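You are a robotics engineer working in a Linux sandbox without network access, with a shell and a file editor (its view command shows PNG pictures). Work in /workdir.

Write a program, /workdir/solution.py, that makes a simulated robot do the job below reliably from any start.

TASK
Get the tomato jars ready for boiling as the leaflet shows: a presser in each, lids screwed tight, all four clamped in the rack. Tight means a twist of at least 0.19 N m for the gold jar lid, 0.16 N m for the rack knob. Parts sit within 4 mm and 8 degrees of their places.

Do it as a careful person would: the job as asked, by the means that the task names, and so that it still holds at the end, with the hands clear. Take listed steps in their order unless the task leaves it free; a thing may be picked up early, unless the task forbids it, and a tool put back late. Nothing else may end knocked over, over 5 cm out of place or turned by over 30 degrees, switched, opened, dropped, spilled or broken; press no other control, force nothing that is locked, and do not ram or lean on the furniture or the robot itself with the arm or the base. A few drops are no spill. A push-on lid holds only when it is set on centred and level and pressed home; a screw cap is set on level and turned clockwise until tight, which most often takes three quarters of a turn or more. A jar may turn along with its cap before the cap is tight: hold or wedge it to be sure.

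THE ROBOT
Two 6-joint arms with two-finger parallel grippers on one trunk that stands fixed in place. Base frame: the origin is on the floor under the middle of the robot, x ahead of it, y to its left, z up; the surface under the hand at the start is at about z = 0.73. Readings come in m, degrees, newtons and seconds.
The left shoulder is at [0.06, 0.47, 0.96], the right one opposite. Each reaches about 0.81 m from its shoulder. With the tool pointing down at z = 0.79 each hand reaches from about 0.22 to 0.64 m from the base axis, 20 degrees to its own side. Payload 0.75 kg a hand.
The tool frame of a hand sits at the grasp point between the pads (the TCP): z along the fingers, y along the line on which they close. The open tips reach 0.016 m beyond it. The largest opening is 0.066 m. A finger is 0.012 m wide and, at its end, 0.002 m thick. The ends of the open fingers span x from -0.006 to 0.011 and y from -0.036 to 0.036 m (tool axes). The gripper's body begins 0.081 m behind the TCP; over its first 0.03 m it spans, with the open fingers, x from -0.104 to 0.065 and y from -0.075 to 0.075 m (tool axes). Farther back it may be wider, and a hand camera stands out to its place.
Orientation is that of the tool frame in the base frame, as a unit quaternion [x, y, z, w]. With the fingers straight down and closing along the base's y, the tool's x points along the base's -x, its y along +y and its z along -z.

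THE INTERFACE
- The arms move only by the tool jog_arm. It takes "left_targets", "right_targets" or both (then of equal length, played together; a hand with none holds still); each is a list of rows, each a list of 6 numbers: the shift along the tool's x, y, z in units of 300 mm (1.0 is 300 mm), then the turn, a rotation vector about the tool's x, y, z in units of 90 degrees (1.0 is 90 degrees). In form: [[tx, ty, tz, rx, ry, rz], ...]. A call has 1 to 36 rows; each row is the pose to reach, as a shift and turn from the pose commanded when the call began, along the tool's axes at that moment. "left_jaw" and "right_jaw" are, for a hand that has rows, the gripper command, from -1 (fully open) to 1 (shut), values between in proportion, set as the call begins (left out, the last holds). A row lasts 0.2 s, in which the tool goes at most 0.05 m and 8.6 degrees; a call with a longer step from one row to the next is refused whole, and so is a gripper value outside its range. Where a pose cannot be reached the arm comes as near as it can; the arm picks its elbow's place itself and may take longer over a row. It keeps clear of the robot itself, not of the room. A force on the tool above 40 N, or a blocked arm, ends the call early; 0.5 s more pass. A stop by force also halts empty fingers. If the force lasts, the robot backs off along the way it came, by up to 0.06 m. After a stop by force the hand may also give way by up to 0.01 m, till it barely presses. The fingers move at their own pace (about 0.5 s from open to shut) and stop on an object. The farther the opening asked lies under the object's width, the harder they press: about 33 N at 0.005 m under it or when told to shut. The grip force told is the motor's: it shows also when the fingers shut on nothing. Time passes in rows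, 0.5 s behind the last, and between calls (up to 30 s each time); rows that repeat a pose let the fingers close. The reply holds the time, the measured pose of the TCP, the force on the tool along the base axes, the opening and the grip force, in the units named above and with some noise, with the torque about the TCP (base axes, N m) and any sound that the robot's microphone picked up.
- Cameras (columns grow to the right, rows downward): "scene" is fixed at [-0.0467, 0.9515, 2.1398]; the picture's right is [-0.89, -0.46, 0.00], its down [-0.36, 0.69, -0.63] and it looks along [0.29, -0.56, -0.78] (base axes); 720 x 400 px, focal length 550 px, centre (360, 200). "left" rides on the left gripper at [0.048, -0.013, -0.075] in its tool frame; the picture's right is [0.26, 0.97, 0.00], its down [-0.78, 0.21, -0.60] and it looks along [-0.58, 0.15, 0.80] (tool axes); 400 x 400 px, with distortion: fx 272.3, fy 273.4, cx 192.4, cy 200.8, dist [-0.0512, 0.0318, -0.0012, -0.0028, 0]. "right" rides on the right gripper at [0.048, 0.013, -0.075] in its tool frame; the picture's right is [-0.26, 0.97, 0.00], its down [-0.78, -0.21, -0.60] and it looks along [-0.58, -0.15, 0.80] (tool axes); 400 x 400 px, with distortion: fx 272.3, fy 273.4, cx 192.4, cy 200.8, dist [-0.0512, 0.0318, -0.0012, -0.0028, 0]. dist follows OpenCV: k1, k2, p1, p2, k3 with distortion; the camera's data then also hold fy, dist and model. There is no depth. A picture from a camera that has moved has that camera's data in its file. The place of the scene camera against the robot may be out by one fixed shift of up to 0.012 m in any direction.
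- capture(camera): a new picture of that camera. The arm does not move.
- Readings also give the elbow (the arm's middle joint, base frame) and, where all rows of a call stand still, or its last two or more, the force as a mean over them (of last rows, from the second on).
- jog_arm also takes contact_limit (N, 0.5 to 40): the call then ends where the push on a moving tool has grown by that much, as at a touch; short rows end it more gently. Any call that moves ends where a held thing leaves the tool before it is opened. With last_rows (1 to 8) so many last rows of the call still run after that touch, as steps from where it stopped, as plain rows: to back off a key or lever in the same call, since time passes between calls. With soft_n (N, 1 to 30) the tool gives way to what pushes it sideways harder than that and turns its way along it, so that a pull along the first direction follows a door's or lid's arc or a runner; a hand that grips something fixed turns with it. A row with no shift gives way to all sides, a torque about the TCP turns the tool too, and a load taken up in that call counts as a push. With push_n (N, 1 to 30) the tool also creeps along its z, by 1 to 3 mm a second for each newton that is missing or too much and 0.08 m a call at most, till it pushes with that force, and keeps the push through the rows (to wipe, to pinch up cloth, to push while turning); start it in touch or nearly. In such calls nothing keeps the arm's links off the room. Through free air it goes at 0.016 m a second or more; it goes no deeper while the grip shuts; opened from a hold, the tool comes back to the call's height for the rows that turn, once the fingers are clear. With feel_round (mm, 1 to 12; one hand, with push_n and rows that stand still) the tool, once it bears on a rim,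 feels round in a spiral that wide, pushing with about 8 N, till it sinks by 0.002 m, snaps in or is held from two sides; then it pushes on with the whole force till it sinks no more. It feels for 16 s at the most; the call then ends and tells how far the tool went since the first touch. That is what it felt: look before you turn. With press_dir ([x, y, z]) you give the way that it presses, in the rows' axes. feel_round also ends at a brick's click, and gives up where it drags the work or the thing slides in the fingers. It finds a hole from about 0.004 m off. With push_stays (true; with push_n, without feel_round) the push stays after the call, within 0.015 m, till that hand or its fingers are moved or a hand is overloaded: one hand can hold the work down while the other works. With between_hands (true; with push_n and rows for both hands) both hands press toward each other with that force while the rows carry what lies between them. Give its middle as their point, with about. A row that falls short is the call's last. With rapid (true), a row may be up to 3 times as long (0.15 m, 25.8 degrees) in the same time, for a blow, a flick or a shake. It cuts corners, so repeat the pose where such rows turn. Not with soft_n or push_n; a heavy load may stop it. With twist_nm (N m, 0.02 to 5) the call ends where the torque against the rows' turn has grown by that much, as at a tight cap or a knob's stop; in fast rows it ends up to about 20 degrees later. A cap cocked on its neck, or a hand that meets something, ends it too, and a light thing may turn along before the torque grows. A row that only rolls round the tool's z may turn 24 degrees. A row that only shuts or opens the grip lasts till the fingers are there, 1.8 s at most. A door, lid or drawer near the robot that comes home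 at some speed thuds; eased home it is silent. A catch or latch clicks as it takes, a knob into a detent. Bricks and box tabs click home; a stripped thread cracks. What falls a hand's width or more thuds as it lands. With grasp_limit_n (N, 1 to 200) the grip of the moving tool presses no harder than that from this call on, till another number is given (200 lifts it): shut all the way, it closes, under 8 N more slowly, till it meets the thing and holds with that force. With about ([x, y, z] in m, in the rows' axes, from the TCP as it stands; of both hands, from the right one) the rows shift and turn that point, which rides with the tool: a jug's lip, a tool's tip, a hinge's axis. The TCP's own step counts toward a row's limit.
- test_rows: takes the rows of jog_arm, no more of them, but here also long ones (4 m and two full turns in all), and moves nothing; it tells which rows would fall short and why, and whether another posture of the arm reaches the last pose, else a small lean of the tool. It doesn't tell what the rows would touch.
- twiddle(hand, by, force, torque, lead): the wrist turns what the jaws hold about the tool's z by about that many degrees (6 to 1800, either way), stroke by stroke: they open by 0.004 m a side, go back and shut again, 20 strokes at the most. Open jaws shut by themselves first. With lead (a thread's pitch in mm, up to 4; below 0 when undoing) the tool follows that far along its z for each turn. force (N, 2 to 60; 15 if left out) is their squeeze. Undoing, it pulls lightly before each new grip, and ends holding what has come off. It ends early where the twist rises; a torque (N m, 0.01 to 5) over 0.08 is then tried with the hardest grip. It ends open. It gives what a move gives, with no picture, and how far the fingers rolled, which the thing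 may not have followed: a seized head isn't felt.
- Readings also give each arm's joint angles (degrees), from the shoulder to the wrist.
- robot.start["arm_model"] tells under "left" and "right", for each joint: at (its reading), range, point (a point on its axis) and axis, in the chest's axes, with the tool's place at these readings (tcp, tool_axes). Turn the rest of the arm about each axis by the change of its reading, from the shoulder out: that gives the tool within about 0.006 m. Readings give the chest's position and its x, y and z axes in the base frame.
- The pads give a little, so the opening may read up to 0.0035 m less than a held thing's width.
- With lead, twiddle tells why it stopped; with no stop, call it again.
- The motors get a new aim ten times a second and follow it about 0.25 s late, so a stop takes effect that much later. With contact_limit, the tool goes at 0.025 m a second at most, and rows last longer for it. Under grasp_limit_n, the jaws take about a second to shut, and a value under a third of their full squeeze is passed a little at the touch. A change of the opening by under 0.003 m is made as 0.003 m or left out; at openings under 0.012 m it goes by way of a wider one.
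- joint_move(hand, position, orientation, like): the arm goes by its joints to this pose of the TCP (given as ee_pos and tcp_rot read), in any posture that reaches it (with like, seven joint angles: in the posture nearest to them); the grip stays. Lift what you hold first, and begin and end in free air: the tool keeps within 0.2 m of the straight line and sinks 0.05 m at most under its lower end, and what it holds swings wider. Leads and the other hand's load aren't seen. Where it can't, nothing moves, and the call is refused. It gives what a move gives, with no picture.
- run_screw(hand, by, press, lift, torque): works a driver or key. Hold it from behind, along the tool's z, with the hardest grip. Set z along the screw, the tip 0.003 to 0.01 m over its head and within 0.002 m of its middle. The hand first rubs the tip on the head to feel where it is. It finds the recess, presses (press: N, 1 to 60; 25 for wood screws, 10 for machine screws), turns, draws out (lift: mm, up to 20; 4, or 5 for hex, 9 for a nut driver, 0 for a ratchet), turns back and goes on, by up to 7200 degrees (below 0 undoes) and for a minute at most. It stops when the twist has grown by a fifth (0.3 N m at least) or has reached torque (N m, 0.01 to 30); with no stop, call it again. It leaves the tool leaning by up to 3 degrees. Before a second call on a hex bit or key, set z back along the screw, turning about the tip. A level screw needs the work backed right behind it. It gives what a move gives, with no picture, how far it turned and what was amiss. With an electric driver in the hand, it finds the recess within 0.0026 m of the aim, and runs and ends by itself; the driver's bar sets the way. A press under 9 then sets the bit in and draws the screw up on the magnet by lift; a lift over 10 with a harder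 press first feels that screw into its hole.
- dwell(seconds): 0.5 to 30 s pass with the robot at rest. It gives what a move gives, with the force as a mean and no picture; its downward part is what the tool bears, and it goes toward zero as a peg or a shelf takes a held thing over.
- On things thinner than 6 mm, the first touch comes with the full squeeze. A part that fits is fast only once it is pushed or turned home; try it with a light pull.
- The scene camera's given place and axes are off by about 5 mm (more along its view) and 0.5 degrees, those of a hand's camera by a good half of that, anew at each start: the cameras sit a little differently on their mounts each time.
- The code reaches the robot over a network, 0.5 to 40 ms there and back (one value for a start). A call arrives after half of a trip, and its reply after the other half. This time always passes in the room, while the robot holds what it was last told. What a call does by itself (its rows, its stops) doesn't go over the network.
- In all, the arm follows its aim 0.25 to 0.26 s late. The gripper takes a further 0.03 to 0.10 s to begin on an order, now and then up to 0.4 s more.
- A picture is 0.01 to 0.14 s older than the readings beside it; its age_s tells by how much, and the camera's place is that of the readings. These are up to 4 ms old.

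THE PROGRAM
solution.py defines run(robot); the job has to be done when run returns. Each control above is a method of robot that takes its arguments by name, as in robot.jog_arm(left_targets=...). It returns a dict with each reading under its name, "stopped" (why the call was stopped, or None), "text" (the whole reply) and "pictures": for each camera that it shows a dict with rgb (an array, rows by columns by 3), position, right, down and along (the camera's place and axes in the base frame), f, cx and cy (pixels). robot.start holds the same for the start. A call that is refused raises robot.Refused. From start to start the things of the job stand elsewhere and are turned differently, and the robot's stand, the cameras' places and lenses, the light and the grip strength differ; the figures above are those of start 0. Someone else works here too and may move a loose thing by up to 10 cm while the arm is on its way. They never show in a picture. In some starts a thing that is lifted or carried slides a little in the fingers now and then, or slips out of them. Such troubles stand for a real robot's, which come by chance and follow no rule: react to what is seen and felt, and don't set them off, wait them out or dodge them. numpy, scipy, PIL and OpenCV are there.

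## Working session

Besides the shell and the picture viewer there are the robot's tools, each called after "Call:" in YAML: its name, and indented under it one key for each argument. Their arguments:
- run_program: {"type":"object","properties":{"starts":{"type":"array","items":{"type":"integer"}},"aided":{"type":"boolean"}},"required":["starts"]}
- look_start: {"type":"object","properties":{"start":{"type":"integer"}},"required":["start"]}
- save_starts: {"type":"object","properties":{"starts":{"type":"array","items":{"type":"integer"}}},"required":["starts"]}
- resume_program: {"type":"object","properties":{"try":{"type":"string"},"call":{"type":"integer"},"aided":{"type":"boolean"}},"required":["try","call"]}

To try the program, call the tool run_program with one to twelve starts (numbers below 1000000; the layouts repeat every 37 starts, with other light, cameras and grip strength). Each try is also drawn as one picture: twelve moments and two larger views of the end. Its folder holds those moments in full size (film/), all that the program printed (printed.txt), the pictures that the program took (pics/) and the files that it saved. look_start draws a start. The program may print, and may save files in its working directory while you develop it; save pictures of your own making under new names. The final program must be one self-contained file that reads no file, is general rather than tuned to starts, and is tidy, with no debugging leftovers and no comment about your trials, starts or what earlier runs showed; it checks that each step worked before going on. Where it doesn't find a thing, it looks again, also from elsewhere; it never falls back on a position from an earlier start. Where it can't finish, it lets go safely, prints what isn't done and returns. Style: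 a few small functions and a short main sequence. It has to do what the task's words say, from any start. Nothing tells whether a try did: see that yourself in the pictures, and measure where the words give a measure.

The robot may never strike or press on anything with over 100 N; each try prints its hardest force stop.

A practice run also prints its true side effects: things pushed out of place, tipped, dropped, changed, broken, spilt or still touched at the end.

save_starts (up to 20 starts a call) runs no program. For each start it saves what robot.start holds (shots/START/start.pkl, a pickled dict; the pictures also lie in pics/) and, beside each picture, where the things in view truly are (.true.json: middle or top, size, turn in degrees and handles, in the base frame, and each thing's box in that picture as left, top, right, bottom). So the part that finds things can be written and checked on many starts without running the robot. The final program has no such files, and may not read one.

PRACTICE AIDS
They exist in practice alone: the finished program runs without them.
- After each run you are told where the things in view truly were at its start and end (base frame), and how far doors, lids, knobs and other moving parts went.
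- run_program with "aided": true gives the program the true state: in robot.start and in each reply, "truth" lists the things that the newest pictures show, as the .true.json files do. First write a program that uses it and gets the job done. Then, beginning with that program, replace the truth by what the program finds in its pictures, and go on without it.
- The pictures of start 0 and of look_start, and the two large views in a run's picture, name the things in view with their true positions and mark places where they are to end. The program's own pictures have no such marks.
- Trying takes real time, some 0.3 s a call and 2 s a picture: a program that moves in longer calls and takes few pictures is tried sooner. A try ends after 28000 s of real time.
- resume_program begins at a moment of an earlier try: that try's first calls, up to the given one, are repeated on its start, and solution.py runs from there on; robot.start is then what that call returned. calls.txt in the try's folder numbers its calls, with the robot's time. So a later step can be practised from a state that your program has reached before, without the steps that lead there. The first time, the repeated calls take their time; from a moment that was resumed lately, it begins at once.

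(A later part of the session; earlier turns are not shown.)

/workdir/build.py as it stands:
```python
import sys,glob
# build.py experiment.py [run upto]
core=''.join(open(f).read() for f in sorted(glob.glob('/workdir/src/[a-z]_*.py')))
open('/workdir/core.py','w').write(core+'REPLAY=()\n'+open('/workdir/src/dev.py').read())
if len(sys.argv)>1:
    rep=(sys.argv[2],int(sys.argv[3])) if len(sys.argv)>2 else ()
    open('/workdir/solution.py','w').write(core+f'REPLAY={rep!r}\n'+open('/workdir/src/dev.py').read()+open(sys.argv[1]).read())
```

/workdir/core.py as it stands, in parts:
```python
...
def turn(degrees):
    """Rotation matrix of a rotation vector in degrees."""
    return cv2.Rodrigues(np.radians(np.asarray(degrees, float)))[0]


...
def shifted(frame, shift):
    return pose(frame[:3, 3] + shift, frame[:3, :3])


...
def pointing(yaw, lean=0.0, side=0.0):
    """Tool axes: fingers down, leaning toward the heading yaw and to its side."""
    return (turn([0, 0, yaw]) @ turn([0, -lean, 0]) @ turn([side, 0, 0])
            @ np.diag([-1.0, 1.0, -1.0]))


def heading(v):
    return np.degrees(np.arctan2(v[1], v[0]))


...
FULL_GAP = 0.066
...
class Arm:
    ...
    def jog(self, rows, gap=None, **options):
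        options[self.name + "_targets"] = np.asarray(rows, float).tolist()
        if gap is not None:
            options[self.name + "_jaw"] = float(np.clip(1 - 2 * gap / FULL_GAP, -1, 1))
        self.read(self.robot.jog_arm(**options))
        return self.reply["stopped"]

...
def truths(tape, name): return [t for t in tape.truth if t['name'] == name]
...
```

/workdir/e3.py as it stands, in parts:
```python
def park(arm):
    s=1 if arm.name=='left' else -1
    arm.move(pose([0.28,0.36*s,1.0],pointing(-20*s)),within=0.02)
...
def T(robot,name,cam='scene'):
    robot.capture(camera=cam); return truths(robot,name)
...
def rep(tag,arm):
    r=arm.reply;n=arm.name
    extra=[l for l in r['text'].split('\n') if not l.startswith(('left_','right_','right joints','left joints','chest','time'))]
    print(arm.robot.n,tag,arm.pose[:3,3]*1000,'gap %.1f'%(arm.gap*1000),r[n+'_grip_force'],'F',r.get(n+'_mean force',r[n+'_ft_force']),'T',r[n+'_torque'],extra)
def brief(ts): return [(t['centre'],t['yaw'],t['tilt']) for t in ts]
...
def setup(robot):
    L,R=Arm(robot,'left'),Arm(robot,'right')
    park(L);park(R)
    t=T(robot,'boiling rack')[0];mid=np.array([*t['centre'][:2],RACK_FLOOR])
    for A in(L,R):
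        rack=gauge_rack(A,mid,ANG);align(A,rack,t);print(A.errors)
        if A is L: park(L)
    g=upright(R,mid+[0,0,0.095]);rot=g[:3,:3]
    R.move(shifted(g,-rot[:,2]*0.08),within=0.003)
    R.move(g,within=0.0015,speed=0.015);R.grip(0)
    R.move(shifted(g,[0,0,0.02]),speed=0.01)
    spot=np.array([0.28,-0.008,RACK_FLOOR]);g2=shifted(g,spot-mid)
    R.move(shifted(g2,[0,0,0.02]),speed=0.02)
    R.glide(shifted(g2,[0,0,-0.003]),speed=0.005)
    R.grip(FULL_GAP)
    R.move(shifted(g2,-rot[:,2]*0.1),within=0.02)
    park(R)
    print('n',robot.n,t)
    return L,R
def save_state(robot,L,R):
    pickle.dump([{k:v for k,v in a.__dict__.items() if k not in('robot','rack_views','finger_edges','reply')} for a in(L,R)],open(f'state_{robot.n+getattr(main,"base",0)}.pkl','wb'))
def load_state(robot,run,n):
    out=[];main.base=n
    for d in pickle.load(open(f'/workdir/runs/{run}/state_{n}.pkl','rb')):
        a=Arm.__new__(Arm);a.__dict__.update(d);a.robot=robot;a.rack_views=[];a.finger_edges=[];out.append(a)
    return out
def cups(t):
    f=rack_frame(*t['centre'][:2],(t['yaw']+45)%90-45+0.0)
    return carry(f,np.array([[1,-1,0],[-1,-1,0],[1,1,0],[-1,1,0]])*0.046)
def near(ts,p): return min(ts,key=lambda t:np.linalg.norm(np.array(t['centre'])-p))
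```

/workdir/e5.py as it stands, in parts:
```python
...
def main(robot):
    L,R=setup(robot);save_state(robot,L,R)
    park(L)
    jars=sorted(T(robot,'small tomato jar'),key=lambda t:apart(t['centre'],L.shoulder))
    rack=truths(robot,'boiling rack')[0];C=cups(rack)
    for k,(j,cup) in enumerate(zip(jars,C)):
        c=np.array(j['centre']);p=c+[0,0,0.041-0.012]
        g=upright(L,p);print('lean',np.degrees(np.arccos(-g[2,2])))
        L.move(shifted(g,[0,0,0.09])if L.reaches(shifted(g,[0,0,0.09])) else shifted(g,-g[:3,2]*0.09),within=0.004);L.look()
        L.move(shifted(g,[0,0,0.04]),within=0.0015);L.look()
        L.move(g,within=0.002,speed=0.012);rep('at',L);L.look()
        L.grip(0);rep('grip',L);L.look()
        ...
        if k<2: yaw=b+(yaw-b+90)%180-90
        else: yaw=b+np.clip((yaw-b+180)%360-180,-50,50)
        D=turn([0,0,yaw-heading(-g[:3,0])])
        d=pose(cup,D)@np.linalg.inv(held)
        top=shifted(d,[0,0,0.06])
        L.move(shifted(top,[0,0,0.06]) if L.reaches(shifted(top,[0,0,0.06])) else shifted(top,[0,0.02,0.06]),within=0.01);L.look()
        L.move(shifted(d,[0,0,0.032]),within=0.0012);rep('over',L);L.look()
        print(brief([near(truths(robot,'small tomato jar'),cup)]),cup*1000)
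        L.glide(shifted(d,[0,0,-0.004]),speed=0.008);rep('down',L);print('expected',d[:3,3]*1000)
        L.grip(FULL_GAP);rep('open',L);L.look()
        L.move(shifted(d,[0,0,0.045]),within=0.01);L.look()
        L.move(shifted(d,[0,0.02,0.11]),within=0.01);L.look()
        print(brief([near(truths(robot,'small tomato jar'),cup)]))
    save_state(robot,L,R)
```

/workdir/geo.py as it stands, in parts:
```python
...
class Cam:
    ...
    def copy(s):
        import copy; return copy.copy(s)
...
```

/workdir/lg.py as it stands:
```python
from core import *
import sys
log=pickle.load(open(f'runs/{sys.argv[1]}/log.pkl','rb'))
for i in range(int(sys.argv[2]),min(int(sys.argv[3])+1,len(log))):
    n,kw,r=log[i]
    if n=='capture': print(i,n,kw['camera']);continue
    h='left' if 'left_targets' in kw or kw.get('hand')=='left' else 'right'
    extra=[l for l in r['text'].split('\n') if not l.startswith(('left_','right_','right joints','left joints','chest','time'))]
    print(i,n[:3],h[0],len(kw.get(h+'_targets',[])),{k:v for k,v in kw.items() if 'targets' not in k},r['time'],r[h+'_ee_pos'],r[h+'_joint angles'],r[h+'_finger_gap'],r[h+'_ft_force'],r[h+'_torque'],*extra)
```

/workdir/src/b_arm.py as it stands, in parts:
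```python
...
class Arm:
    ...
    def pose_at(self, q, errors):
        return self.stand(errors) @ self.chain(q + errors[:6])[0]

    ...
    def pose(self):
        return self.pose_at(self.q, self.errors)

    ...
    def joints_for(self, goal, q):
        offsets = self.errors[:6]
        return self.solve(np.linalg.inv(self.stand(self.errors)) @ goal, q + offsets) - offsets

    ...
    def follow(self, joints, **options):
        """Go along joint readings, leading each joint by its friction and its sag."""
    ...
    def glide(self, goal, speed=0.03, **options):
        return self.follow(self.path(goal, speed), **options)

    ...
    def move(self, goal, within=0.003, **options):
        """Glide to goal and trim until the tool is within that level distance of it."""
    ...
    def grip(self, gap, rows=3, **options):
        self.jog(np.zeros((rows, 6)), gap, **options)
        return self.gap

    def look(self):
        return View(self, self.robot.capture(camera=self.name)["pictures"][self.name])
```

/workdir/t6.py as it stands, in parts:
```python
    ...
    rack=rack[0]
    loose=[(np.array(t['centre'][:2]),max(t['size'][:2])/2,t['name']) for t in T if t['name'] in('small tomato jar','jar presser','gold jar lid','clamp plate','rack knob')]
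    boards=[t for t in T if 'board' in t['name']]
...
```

View /workdir/v/a.png

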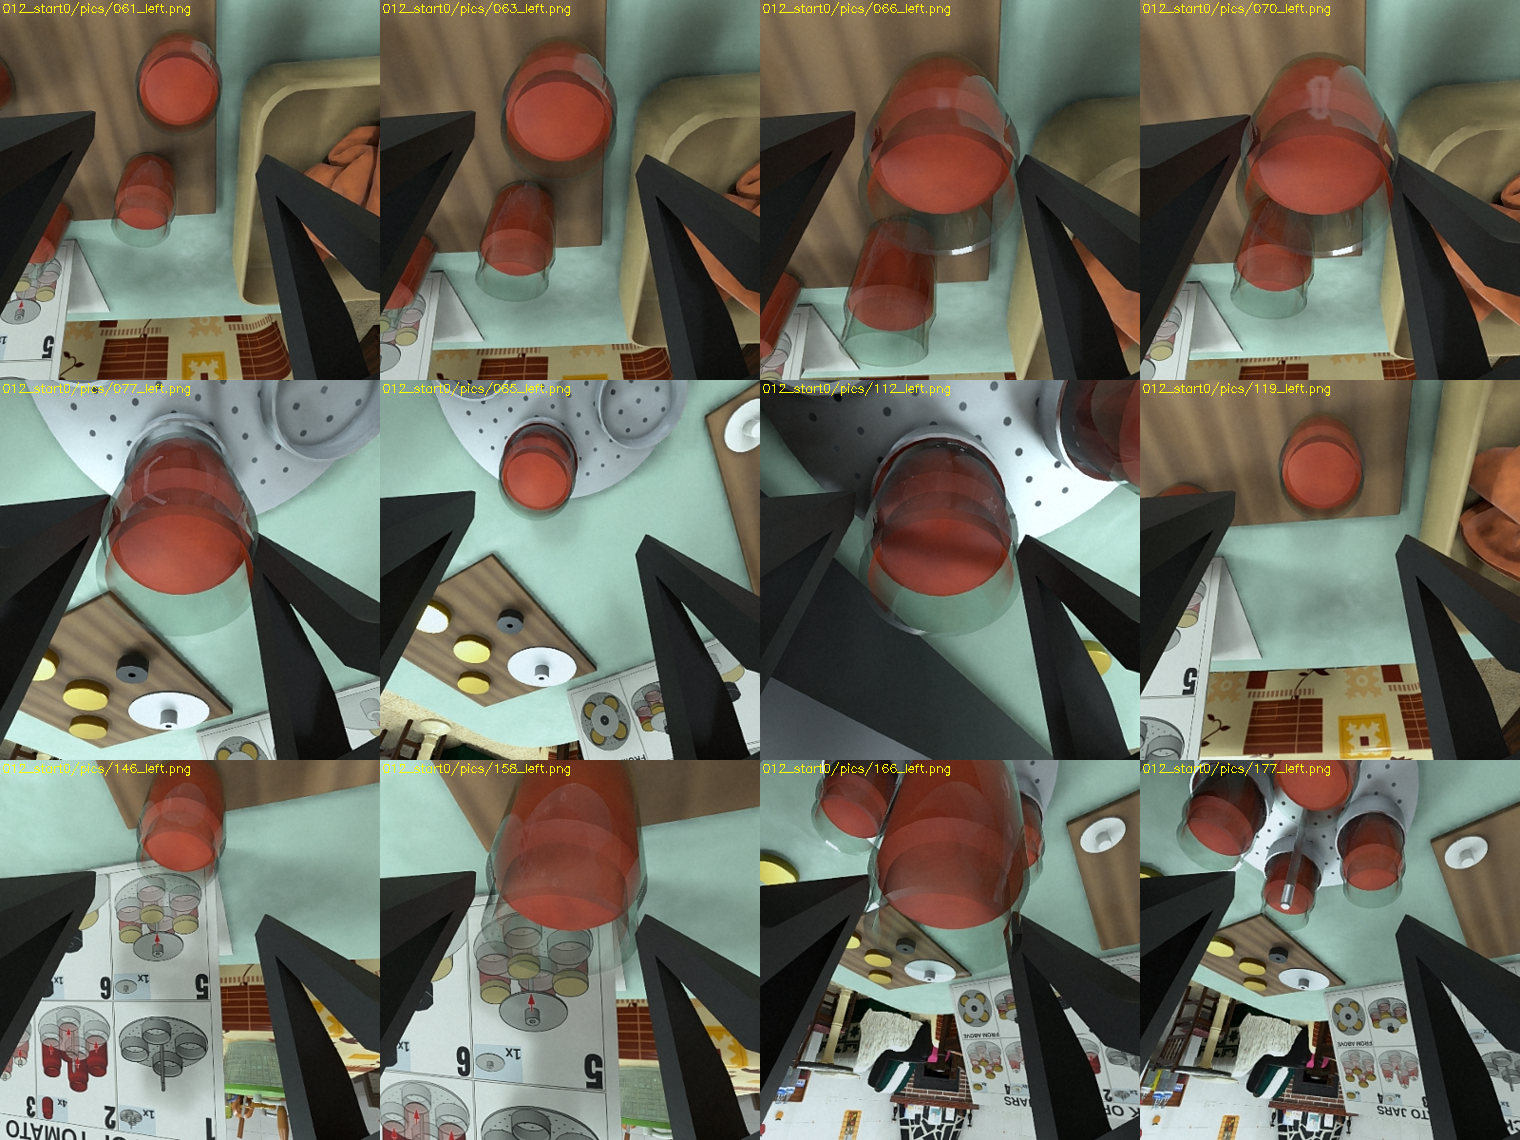

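```bash
cd /workdir && cat >> e3.py <<'EOF'
def rolled(arm,goal,roll):
    q=arm.joints_for(goal,arm.q);q[5]=roll;return arm.pose_at(q,arm.errors)
def roll_to(arm,roll):
    q=arm.q.copy();q[5]=roll;arm.follow(np.linspace(arm.q,q,int(abs(roll-arm.q[5])/7.5)+3))
def twist(arm,by,step=6,hold=0,**kw):
    n=int(np.ceil(abs(by)/step));q0=arm.q[5]
    st=arm.jog([[0,0,0,0,0,by*k/n/90] for k in list(range(1,n+1))+[n]*hold],**kw)
    arm.command=arm.command+[0,0,0,0,0,arm.q[5]-q0];return st
EOF
cat e3.py > e7.py; cat >> e7.py <<'EOF'
def main(robot):
    L,R=load_state(robot,'012_start0',149)
    L.grip(FULL_GAP,1);R.grip(FULL_GAP,1)
    park(L)
    P=T(robot,'jar presser');rack=truths(robot,'boiling rack')[0];C=cups(rack);print(len(P))
    for t,cup in zip(P,C):
        base=np.array(t['centre'])-[0,0,0.0085]
        rot=pointing(heading(base-L.shoulder),10)
        g=pose(base+[0,0,0.012]-rot@[0.003,0,0.010],rot)
        L.move(shifted(g,[0,0,0.12]),within=0.01);L.look()
        L.move(shifted(g,[0,0,0.045]),within=0.001);L.look()
        L.move(g,within=0.001,speed=0.01,gap=0.03);rep('at',L)
        L.grip(0);rep('grip',L)
        held=np.linalg.inv(L.pose)@pose(base)
        L.move(shifted(g,[0,0,0.15]),within=0.01);L.look()
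        d=pose(cup+[0,0,0.06],turn([0,0,heading(cup-L.shoulder)-heading(base-L.shoulder)]))@np.linalg.inv(held)
        L.move(shifted(d,[0,0,0.085]),within=0.01);L.look()
        L.move(shifted(d,[0,0,0.028]),within=0.0008,speed=0.015);rep('over',L);L.look()
        print(brief([near(truths(robot,'jar presser'),cup)]),cup*1000)
        L.glide(shifted(L.pose,[0,0,-0.036]),speed=0.006);rep('down',L);print('expected',d[:3,3]*1000,brief([near(robot.last['truth'],cup+[0,0,0.068])]))
        L.grip(0.021);rep('open',L)
        L.move(shifted(L.pose,[0,0,0.04]),within=0.01,speed=0.012)
        L.move(shifted(d,[0,0,0.095]),within=0.01,gap=FULL_GAP);L.look()
        print(brief([near(truths(robot,'jar presser'),cup)]))
    park(L);save_state(robot,L,R);print('state',robot.n+149)
    t=T(robot,'gold jar lid')[0];cup=C[0];c=np.array(t['centre'])
    g=pose(c+[0,0,0.0115],pointing(heading(c-R.shoulder)))
    R.move(shifted(g,[0,0,0.12]),within=0.01);R.look()
    R.move(shifted(g,[0,0,0.04]),within=0.001);R.look()
    R.move(g,within=0.001,speed=0.01);rep('at',R)
    R.grip(0);rep('grip',R);held=np.linalg.inv(R.pose)@pose(c)
    R.move(shifted(g,[0,0,0.15]),within=0.01);R.look()
    d=pose(cup+[0,0,0.081+0.006]-[0,0,0]+[0,0,held[2,3]],pointing(heading(cup-R.shoulder)))
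    R.move(shifted(d,[0,0,0.06]),within=0.01);R.look()
    roll_to(R,-160);d=rolled(R,d,-160)
    R.move(shifted(d,[0,0,0.006]),within=0.0008,speed=0.012);rep('over',R);R.look()
    def both(): print('    ',brief([near(truths(robot,n),cup+[0,0,0.08]) for n in('gold jar lid','small tomato jar','boiling rack')]))
    both()
    R.glide(shifted(R.pose,[0,0,-0.018]),speed=0.004);rep('down',R);R.look();both()
    save_state(robot,L,R);print('state',robot.n+149)
    for k in range(8):
        twist(R,40,push_n=8);rep('turn %.0f'%R.q[5],R);R.look();both()
EOF
python build.py e7.py
```

```text
(no output)
```

Call:
resume_program:
  try: "012_start0"
  call: 149
  aided: true

```text
start 0: the program ran to its end; ended at 418 s after 132 calls; force stops 0; side effects: boil lid0 is still touched; picture: runs/014_start0/film.png
truly, at the start (base frame, m): boiling rack middle [0.456, -0.041, 0.794], turned -93.0 degrees; small tomato jar middle [0.481, 0.145, 0.779], turned -45.0 degrees; jar presser middle [0.402, 0.113, 0.746], turned -90.0 degrees; small tomato jar middle [0.591, 0.274, 0.779], turned 78.0 degrees; jar presser middle [0.309, 0.285, 0.738], turned 3.0 degrees; small tomato jar middle [0.634, 0.146, 0.779], turned 171.0 degrees; jar presser middle [0.386, 0.323, 0.746], turned -42.0 degrees; small tomato jar middle [0.488, 0.314, 0.779], turned -77.0 degrees; jar presser middle [0.275, 0.18, 0.738], turned -7.0 degrees; clamp plate middle [0.595, -0.251, 0.748], turned -92.0 degrees; gold jar lid middle [0.403, -0.304, 0.744], turned 41.0 degrees; gold jar lid middle [0.252, -0.263, 0.736], turned 178.0 degrees; gold jar lid middle [0.56, -0.375, 0.744], turned 90.0 degrees; gold jar lid middle [0.489, -0.306, 0.744], turned -92.0 degrees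; rack knob middle [0.468, -0.21, 0.748], turned -93.0 degrees; tomato jar board middle [0.515, 0.215, 0.734], turned -90.0 degrees
truly, at the end (base frame, m): boiling rack middle [0.282, -0.005, 0.794], turned -93.0 degrees; small tomato jar middle [0.234, -0.047, 0.778], turned -149.0 degrees; jar presser middle [0.326, -0.051, 0.808], turned -108.0 degrees; small tomato jar middle [0.329, 0.039, 0.778], turned -7.0 degrees; jar presser middle [0.234, -0.047, 0.807], turned -33.0 degrees; small tomato jar middle [0.24, 0.044, 0.778], turned 153.0 degrees; jar presser middle [0.328, 0.037, 0.807], turned -75.0 degrees; small tomato jar middle [0.326, -0.052, 0.778], turned -107.0 degrees; jar presser middle [0.241, 0.042, 0.807], turned -22.0 degrees; clamp plate middle [0.595, -0.251, 0.748], turned -92.0 degrees; gold jar lid middle [0.326, -0.052, 0.815], turned -90.0 degrees; gold jar lid middle [0.252, -0.263, 0.736], turned 178.0 degrees; gold jar lid middle [0.56, -0.375, 0.744], turned 90.0 degrees; gold jar lid middle [0.489, -0.306, 0.744], turned -92.0 degrees; rack knob middle [0.468, -0.21, 0.748], turned -93.0 degrees; jar lid board middle [0.514, -0.302, 0.734], turned -92.0 degrees
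0.04] []
expected [240.1   43.01 820.33] [([0.241, 0.041, 0.808], -22.0, 0)]
91 open [241.24  39.27 821.08] gap 20.6 0.2 F [1.61, -3.66, 0.69] T [0.11, 0.12, 0.01] []
[([0.241, 0.042, 0.807], -22.0, 0)]
state 244
103 at [ 402.9  -304.29  755.87] gap 66.0 0.0 F [-2.1, -1.2, -0.1] T [0.04, -0.09, 0.0] []
104 grip [ 402.99 -304.48  755.87] gap 54.8 33.3 F [-4.41, -1.28, 2.11] T [-0.05, -0.04, 0.1] []
113 over [325.55 -53.46 841.64] gap 54.8 32.6 F [1.2, 0.2, 2.6] T [0.02, -0.09, -0.07] []
     [([0.325, -0.054, 0.83], -131.0, 0), ([0.326, -0.054, 0.778], -105.0, 0), ([0.282, -0.005, 0.794], -93.0, 0)]
115 down [326.58 -51.82 830.85] gap 54.8 33.2 F [3.4, 4.0, 13.9] T [-0.29, 0.13, -0.07] []
     [([0.326, -0.052, 0.819], -131.0, 0), ([0.326, -0.052, 0.778], -105.0, 0), ([0.282, -0.005, 0.794], -93.0, 0)]
state 265
117 turn -122 [326.42 -52.31 830.39] gap 54.8 33.3 F [1.2, 1.0, 8.7] T [0.03, -0.15, 0.18] []
     [([0.326, -0.052, 0.818], -170.0, 0), ([0.326, -0.052, 0.778], -105.0, 0), ([0.282, -0.005, 0.794], -93.0, 0)]
119 turn -82 [326.12 -52.44 829.87] gap 54.8 32.9 F [-2.0, -3.5, 9.8] T [-0.15, 0.04, 0.24] []
     [([0.326, -0.052, 0.818], 150.0, 0), ([0.326, -0.052, 0.778], -105.0, 0), ([0.282, -0.005, 0.794], -93.0, 0)]
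121 turn -42 [325.9  -52.37 829.47] gap 54.8 32.4 F [-0.1, -2.5, 9.8] T [-0.16, 0.14, 0.21] []
     [([0.326, -0.052, 0.817], 110.0, 0), ([0.326, -0.052, 0.778], -105.0, 0), ([0.282, -0.005, 0.794], -93.0, 0)]
123 turn -2 [325.84 -52.63 829.31] gap 54.8 32.9 F [-0.8, -1.3, 10.0] T [-0.27, -0.04, 0.2] []
     [([0.326, -0.052, 0.817], 70.0, 0), ([0.326, -0.052, 0.778], -105.0, 0), ([0.282, -0.005, 0.794], -93.0, 0)]
125 turn 38 [325.96 -52.79 828.94] gap 54.8 32.7 F [-3.6, -6.6, 10.6] T [-0.25, -0.19, 0.23] []
     [([0.326, -0.053, 0.817], 30.0, 0), ([0.326, -0.053, 0.778], -106.0, 0), ([0.282, -0.005, 0.794], -93.0, 0)]
127 turn 78 [325.83 -52.86 828.39] gap 54.8 33.0 F [2.2, 2.3, 12.7] T [-0.65, 0.31, 0.28] []
     [([0.326, -0.053, 0.816], -10.0, 1), ([0.326, -0.053, 0.778], -106.0, 1), ([0.282, -0.005, 0.794], -93.0, 0)]
129 turn 118 [325.33 -52.45 828.01] gap 54.8 33.1 F [-1.7, -2.4, 11.9] T [-0.48, 0.33, 0.27] []
     [([0.326, -0.053, 0.816], -50.0, 1), ([0.326, -0.053, 0.778], -106.0, 1), ([0.282, -0.005, 0.794], -93.0, 0)]
131 turn 158 [325.83 -51.54 827.71] gap 54.8 32.9 F [3.9, 3.8, 13.6] T [-0.25, 0.39, 0.28] []
     [([0.326, -0.052, 0.815], -90.0, 1), ([0.326, -0.052, 0.778], -107.0, 1), ([0.282, -0.005, 0.794], -93.0, 0)]
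```

```bash
cd /workdir; head -44 runs/014_start0/printed.txt
```

```text
4
10 at [402.67 111.53 760.38] gap 30.0 0.1 F [-1.5, 1.4, 1.1] T [-0.01, 0.04, -0.05] []
11 grip [403.2  111.86 760.36] gap 10.6 33.2 F [-2.4, 1.11, 2.22] T [-0.08, -0.1, 0.07] []
16 over [326.94 -54.91 848.54] gap 10.6 33.2 F [0.4, -1.2, 3.8] T [0.1, 0.04, 0.0] []
[([0.326, -0.053, 0.834], -107.0, 0)] [325.53 -53.34 738.  ]
18 down [328.45 -57.38 821.47] gap 10.6 33.2 F [-1.4, 0.2, 9.3] T [0.33, 0.04, 0.08] []
expected [326.35 -54.79 820.86] [([0.328, -0.055, 0.807], -107.0, 0)]
19 open [328.77 -57.67 821.87] gap 20.6 0.2 F [-0.95, 1.5, 0.03] T [-0.08, -0.05, 0.06] []
[([0.328, -0.055, 0.807], -107.0, 0)]
34 at [310.64 284.02 750.91] gap 29.8 0.0 F [-5.1, 2.1, 3.4] T [0.01, -0.09, 0.07] []
35 grip [311.02 284.85 750.83] gap 10.4 32.9 F [-3.34, 1.61, 3.4] T [-0.13, -0.03, -0.05] []
40 over [234.78 -49.31 846.62] gap 10.4 33.4 F [-2.0, 1.2, 3.1] T [0.01, 0.05, 0.07] []
[([0.234, -0.046, 0.834], -32.0, 0)] [233.66 -48.53 738.  ]
42 down [235.54 -51.58 820.26] gap 10.4 33.3 F [-2.2, 7.2, 13.5] T [0.35, 0.1, 0.05] []
expected [235.22 -49.82 819.33] [([0.235, -0.048, 0.807], -32.0, 0)]
43 open [235.13 -51.5  820.55] gap 21.2 0.1 F [-2.03, 5.73, 0.46] T [-0.11, 0.06, -0.03] []
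[([0.234, -0.047, 0.807], -33.0, 0)]
52 at [386.54 323.24 759.79] gap 30.0 0.0 F [0.5, 0.9, 4.4] T [0.02, 0.1, -0.07] []
53 grip [385.95 322.2  759.43] gap 10.4 33.2 F [-0.86, 0.45, 4.31] T [0.05, -0.06, 0.01] []
58 over [329.84  37.68 847.87] gap 10.4 32.3 F [1.4, 0.3, 3.1] T [0.1, 0.08, -0.06] []
[([0.33, 0.039, 0.835], -76.0, 0)] [330.34  38.53 738.  ]
60 down [330.89  34.51 820.48] gap 10.4 32.9 F [0.2, 2.5, 12.4] T [0.2, 0.18, -0.09] []
expected [329.86  37.89 819.93] [([0.331, 0.036, 0.807], -77.0, 0)]
61 open [331.7   34.32 820.32] gap 20.0 0.1 F [0.83, 0.59, 12.41] T [0.26, 0.1, -0.12] []
[([0.328, 0.037, 0.807], -75.0, 0)]
76 at [275.79 179.61 751.8 ] gap 30.0 0.1 F [-2.2, 1.3, 1.9] T [0.05, 0.07, 0.03] []
77 grip [276.66 180.07 751.83] gap 10.6 32.6 F [-2.28, 2.57, 1.88] T [-0.06, 0.03, -0.04] []
88 over [240.    41.86 846.39] gap 10.6 33.3 F [-2.0, 2.4, 1.2] T [-0.12, -0.02, 0.14] []
[([0.24, 0.044, 0.833], -22.0, 0)] [238.47  43.34 738.  ]
90 down [240.96  39.66 820.97] gap 10.6 33.0 F [-1.1, 1.5, 19.0] T [0.31, 0.14, 0.04] []
expected [240.1   43.01 820.33] [([0.241, 0.041, 0.808], -22.0, 0)]
91 open [241.24  39.27 821.08] gap 20.6 0.2 F [1.61, -3.66, 0.69] T [0.11, 0.12, 0.01] []
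[([0.241, 0.042, 0.807], -22.0, 0)]
state 244
103 at [ 402.9  -304.29  755.87] gap 66.0 0.0 F [-2.1, -1.2, -0.1] T [0.04, -0.09, 0.0] []
104 grip [ 402.99 -304.48  755.87] gap 54.8 33.3 F [-4.41, -1.28, 2.11] T [-0.05, -0.04, 0.1] []
113 over [325.55 -53.46 841.64] gap 54.8 32.6 F [1.2, 0.2, 2.6] T [0.02, -0.09, -0.07] []
     [([0.325, -0.054, 0.83], -131.0, 0), ([0.326, -0.054, 0.778], -105.0, 0), ([0.282, -0.005, 0.794], -93.0, 0)]
115 down [326.58 -51.82 830.85] gap 54.8 33.2 F [3.4, 4.0, 13.9] T [-0.29, 0.13, -0.07] []
     [([0.326, -0.052, 0.819], -131.0, 0), ([0.326, -0.052, 0.778], -105.0, 0), ([0.282, -0.005, 0.794], -93.0, 0)]
state 265
117 turn -122 [326.42 -52.31 830.39] gap 54.8 33.3 F [1.2, 1.0, 8.7] T [0.03, -0.15, 0.18] []
     [([0.326, -0.052, 0.818], -170.0, 0), ([0.326, -0.052, 0.778], -105.0, 0), ([0.282, -0.005, 0.794], -93.0, 0)]
119 turn -82 [326.12 -52.44 829.87] gap 54.8 32.9 F [-2.0, -3.5, 9.8] T [-0.15, 0.04, 0.24] []
```

```bash
cd /workdir && ls && wc -l src/*.py e*.py build.py dv.py lg.py && cat src/a_base.py src/b_arm.py
```

```text
build.py
core.py
dv.py
e1.py
e2.py
e3.py
e4.py
e5.py
e6.py
e7.py
err.py
err2.py
fing.py
geo.py
kin.py
lg.py
lib0.py
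mont.py
mot.py
mot2.py
mot3.py
pics
rackfit.py
runs
shots
solution.py
src
start0
t1.py
t10.py
t11.py
t2.py
t3.py
t4.py
t5.py
t6.py
t7.py
t8.py
t9.py
v
   71 src/a_base.py
  177 src/b_arm.py
  102 src/c_view.py
  159 src/d_rack.py
   42 src/dev.py
   24 e1.py
   11 e2.py
   57 e3.py
   45 e4.py
   81 e5.py
   65 e6.py
   99 e7.py
   39 err.py
   45 err2.py
    7 build.py
   29 dv.py
    9 lg.py
 1062 total
import copy

import cv2
import numpy as np
from scipy import ndimage
from scipy.optimize import least_squares
from scipy.spatial import cKDTree
from scipy.spatial.transform import Rotation

TABLE = 0.73
UP = np.array([0.0, 0.0, 1.0])


class Trouble(Exception):
    """A step did not work."""


# ---------------------------------------------------------------- geometry

def unit(v):
    return v / np.linalg.norm(v, axis=-1, keepdims=True)


def turn(degrees):
    """Rotation matrix of a rotation vector in degrees."""
    return cv2.Rodrigues(np.radians(np.asarray(degrees, float)))[0]


def turn_of(rotation):
    """Rotation vector, in degrees, of a rotation matrix."""
    return np.degrees(Rotation.from_matrix(rotation).as_rotvec())


def pose(position=(0, 0, 0), rotation=np.eye(3)):
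    result = np.eye(4)
    result[:3, :3], result[:3, 3] = rotation, position
    return result


def measured_pose(position, axes):
    u, _, vt = np.linalg.svd(np.transpose(axes))
    return pose(position, u @ vt)


def carry(frame, points):
    return np.asarray(points) @ frame[:3, :3].T + frame[:3, 3]


def shifted(frame, shift):
    return pose(frame[:3, 3] + shift, frame[:3, :3])


def difference(a, b):
    """Shift (m) and turn (degrees) that lead from pose b to pose a."""
    return np.r_[a[:3, 3] - b[:3, 3], turn_of(a[:3, :3] @ b[:3, :3].T)]


def pointing(yaw, lean=0.0, side=0.0):
    """Tool axes: fingers down, leaning toward the heading yaw and to its side."""
    return (turn([0, 0, yaw]) @ turn([0, -lean, 0]) @ turn([side, 0, 0])
            @ np.diag([-1.0, 1.0, -1.0]))


def heading(v):
    return np.degrees(np.arctan2(v[1], v[0]))


def apart(a, b):
    return np.hypot(a[0] - b[0], a[1] - b[1])


# ---------------------------------------------------------------- arms

JOINTS = [0, 1, 3, 4, 5, 6]
WRIST = pose([0, 0, -0.2])
REACH = 0.593
FULL_GAP = 0.066
STICTION = np.array([0.33, 0.72, 0.48, 0.14, 0.16, 0.3])
SLACK = np.array([0.03, 0.08, 0.15, 0.12, 0.08, 0.25])
SAG = np.array([0, 2.1, 2.1, 0, 0, 0])


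class Arm:
    """One arm. Poses are true poses: the readings corrected by self.errors."""

    def __init__(self, robot, name):
        self.robot, self.name = robot, name
        model, chest = robot.start["arm_model"][name], robot.start["chest position"]
        self.zero = np.array(model["at"])[JOINTS]
        self.limits = np.array(model["range"])[JOINTS]
        self.pivots = np.array(model["point"])[JOINTS] + chest
        self.axes = unit(np.array(model["axis"])[JOINTS])
        self.tool = measured_pose(np.add(model["tcp"], chest), model["tool_axes"])
        self.given_mount = np.linalg.inv(self.tool) @ camera_pose(robot.start["pictures"][name])
        self.errors, self.frame = np.zeros(15), np.eye(4)
        self.rack_views, self.finger_edges = [], []
        self.side = np.zeros(6)
        self.read(robot.start)
        self.command = self.q + self.sag(self.q)

    def chain(self, q):
        """Read pose of the tool and its Jacobian (m and degrees per degree)."""
        frame, axes, pivots = np.eye(4), [], []
        for axis, pivot, angle in zip(self.axes, self.pivots, q - self.zero):
            axes.append(frame[:3, :3] @ axis)
            pivots.append(carry(frame, pivot))
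            rotation = turn(axis * angle)
            frame = frame @ pose(pivot - rotation @ pivot, rotation)
        frame = frame @ self.tool
        levers = np.radians(np.cross(axes, frame[:3, 3] - pivots))
        return frame, np.c_[levers, axes].T

    def solve(self, goal, q):
        """Joint readings at which the read pose is goal."""
        weights = np.array([300.0] * 3 + [1.0] * 3)
        for _ in range(50):
            frame, jacobian = self.chain(q)
            miss = difference(goal, frame) * weights
            if np.abs(miss).max() < 2e-3:
                return q
            step = np.linalg.lstsq(jacobian * weights[:, None], miss, rcond=1e-4)[0]
            q = q + step * min(1, 15 / np.abs(step).max())
        raise Trouble(f"a pose is out of the {self.name} arm's reach")

    def stand(self, errors):
        middle = np.array([0.3, 0, TABLE])
        tilt = turn([errors[13], errors[14], 0])
        return self.frame @ pose(middle - tilt @ middle + UP * errors[12] / 1000, tilt)

    def mount(self, errors):
        return pose(self.given_mount[:3, 3] + errors[6:9] / 1000,
                    turn(errors[9:12]) @ self.given_mount[:3, :3])

    def pose_at(self, q, errors):
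        return self.stand(errors) @ self.chain(q + errors[:6])[0]

    @property
    def pose(self):
        return self.pose_at(self.q, self.errors)

    @property
    def shoulder(self):
        return carry(self.stand(self.errors), self.pivots[1])

    def joints_for(self, goal, q):
        offsets = self.errors[:6]
        return self.solve(np.linalg.inv(self.stand(self.errors)) @ goal, q + offsets) - offsets

    def reaches(self, goal):
        wrist = (goal @ WRIST)[:3, 3]
        if not 0.22 < np.linalg.norm(wrist - self.shoulder) < REACH:
            return False
        bearing = heading(wrist - self.shoulder)
        roll = (bearing - heading(-goal[:3, 0]) + 180) % 360 - 180
        mirror = self.axes[0, 2]
        try:
            q = self.joints_for(goal, np.array([mirror * bearing, 10, 90, 0, 70, mirror * roll]))
        except Trouble:
            return False
        return np.all(q > self.limits[:, 0] + 4) and np.all(q < self.limits[:, 1] - 4)

    def sag(self, q):
        frame, jacobian = self.chain(q)
        wrist_rise = jacobian[2] + np.radians(np.cross(jacobian[3:].T, -0.2 * frame[:3, 2]))[:, 2]
        return SAG * np.degrees(wrist_rise)

    def read(self, reply):
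        """Take the joint readings, refined by the finer reading of the tool's position."""
        q = np.array(reply[self.name + "_joint angles"])[JOINTS]
        frame, jacobian = self.chain(q)
        levers, miss = jacobian[:3], reply[self.name + "_ee_pos"] - frame[:3, 3]
        self.q = q + levers.T @ np.linalg.solve(levers @ levers.T + 4e-6 * np.eye(3), miss)
        self.reply, self.gap = reply, reply[self.name + "_finger_gap"]

    def jog(self, rows, gap=None, **options):
        options[self.name + "_targets"] = np.asarray(rows, float).tolist()
        if gap is not None:
            options[self.name + "_jaw"] = float(np.clip(1 - 2 * gap / FULL_GAP, -1, 1))
        self.read(self.robot.jog_arm(**options))
        return self.reply["stopped"]

    def send(self, commands, **options):
        """Play joint commands as rows; tell why the arm stopped, if it did."""
        for first in range(0, len(commands), 36):
            origin = np.linalg.inv(self.chain(self.command)[0])
            steps = [origin @ self.chain(c)[0] for c in commands[first:first + 36]]
            self.command = commands[first:first + 36][-1]
            stopped = self.jog([np.r_[s[:3, 3] / 0.3, turn_of(s[:3, :3]) / 90] for s in steps], **options)
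            if stopped:
                return stopped
        return None

    def path(self, goal, speed):
        """Joint readings along a way on which the wrist goes straight, eased at both ends."""
        start, change = self.pose @ WRIST, difference(goal @ WRIST, self.pose @ WRIST)
        way = max(np.linalg.norm(change[:3]), np.linalg.norm(difference(goal, self.pose)[:3]))
        count = int(1.5 * max(way / speed, np.linalg.norm(change[3:]) / 6)) + 2
        joints = [self.q]
        for share in np.arange(1, count + 1) / count:
            part = change * share ** 2 * (3 - 2 * share)
            wrist = pose(start[:3, 3] + part[:3], turn(part[3:]) @ start[:3, :3])
            joints.append(self.joints_for(wrist @ np.linalg.inv(WRIST), joints[-1]))
        return np.array(joints)

    def follow(self, joints, **options):
        """Go along joint readings, leading each joint by its friction and its sag."""
        moving = np.ptp(joints, axis=0) > SLACK
        side, commands = self.side, []
        for last, q in zip(joints, joints[1:]):
            side = np.where(moving & (np.abs(q - last) > 0.005), np.sign(q - last), side)
            commands.append(q + self.sag(q) + side * STICTION * np.where(moving, 1, 0.7))
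        stopped = self.send(commands + commands[-1:], **options)
        self.side = side
        self.command = self.command + (self.q - joints[-1]) * moving
        return stopped

    def glide(self, goal, speed=0.03, **options):
        return self.follow(self.path(goal, speed), **options)

    def nudge(self, shift):
        """A small level shift by the waist and the wrist alone, which stick the least."""
        levers = self.chain(self.q)[1][:2] * [1, 0, 0, 0.5, 1, 0]
        change = np.linalg.lstsq(levers, shift[:2], rcond=None)[0] * [1, 0, 0, 0.5, 1, 0]
        return self.follow(np.linspace(self.q, self.q + change, 4))

    def move(self, goal, within=0.003, **options):
        """Glide to goal and trim until the tool is within that level distance of it."""
        stopped = self.glide(goal, **options)
        for _ in range(6):
            if stopped:
                raise Trouble(f"the {self.name} arm was stopped: {stopped}")
            miss = difference(goal, self.pose)
            level, slack = np.hypot(*miss[:2]), max(within, 0.0025)
            if level > 1.5 * slack or abs(miss[2]) > slack or np.linalg.norm(miss[3:]) > 500 * slack:
                stopped = self.glide(goal, speed=0.004 + level / 2)
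            elif level > within:
                stopped = self.nudge(miss[:3])
            else:
                return

    def grip(self, gap, rows=3, **options):
        self.jog(np.zeros((rows, 6)), gap, **options)
        return self.gap

    def look(self):
        return View(self, self.robot.capture(camera=self.name)["pictures"][self.name])
```

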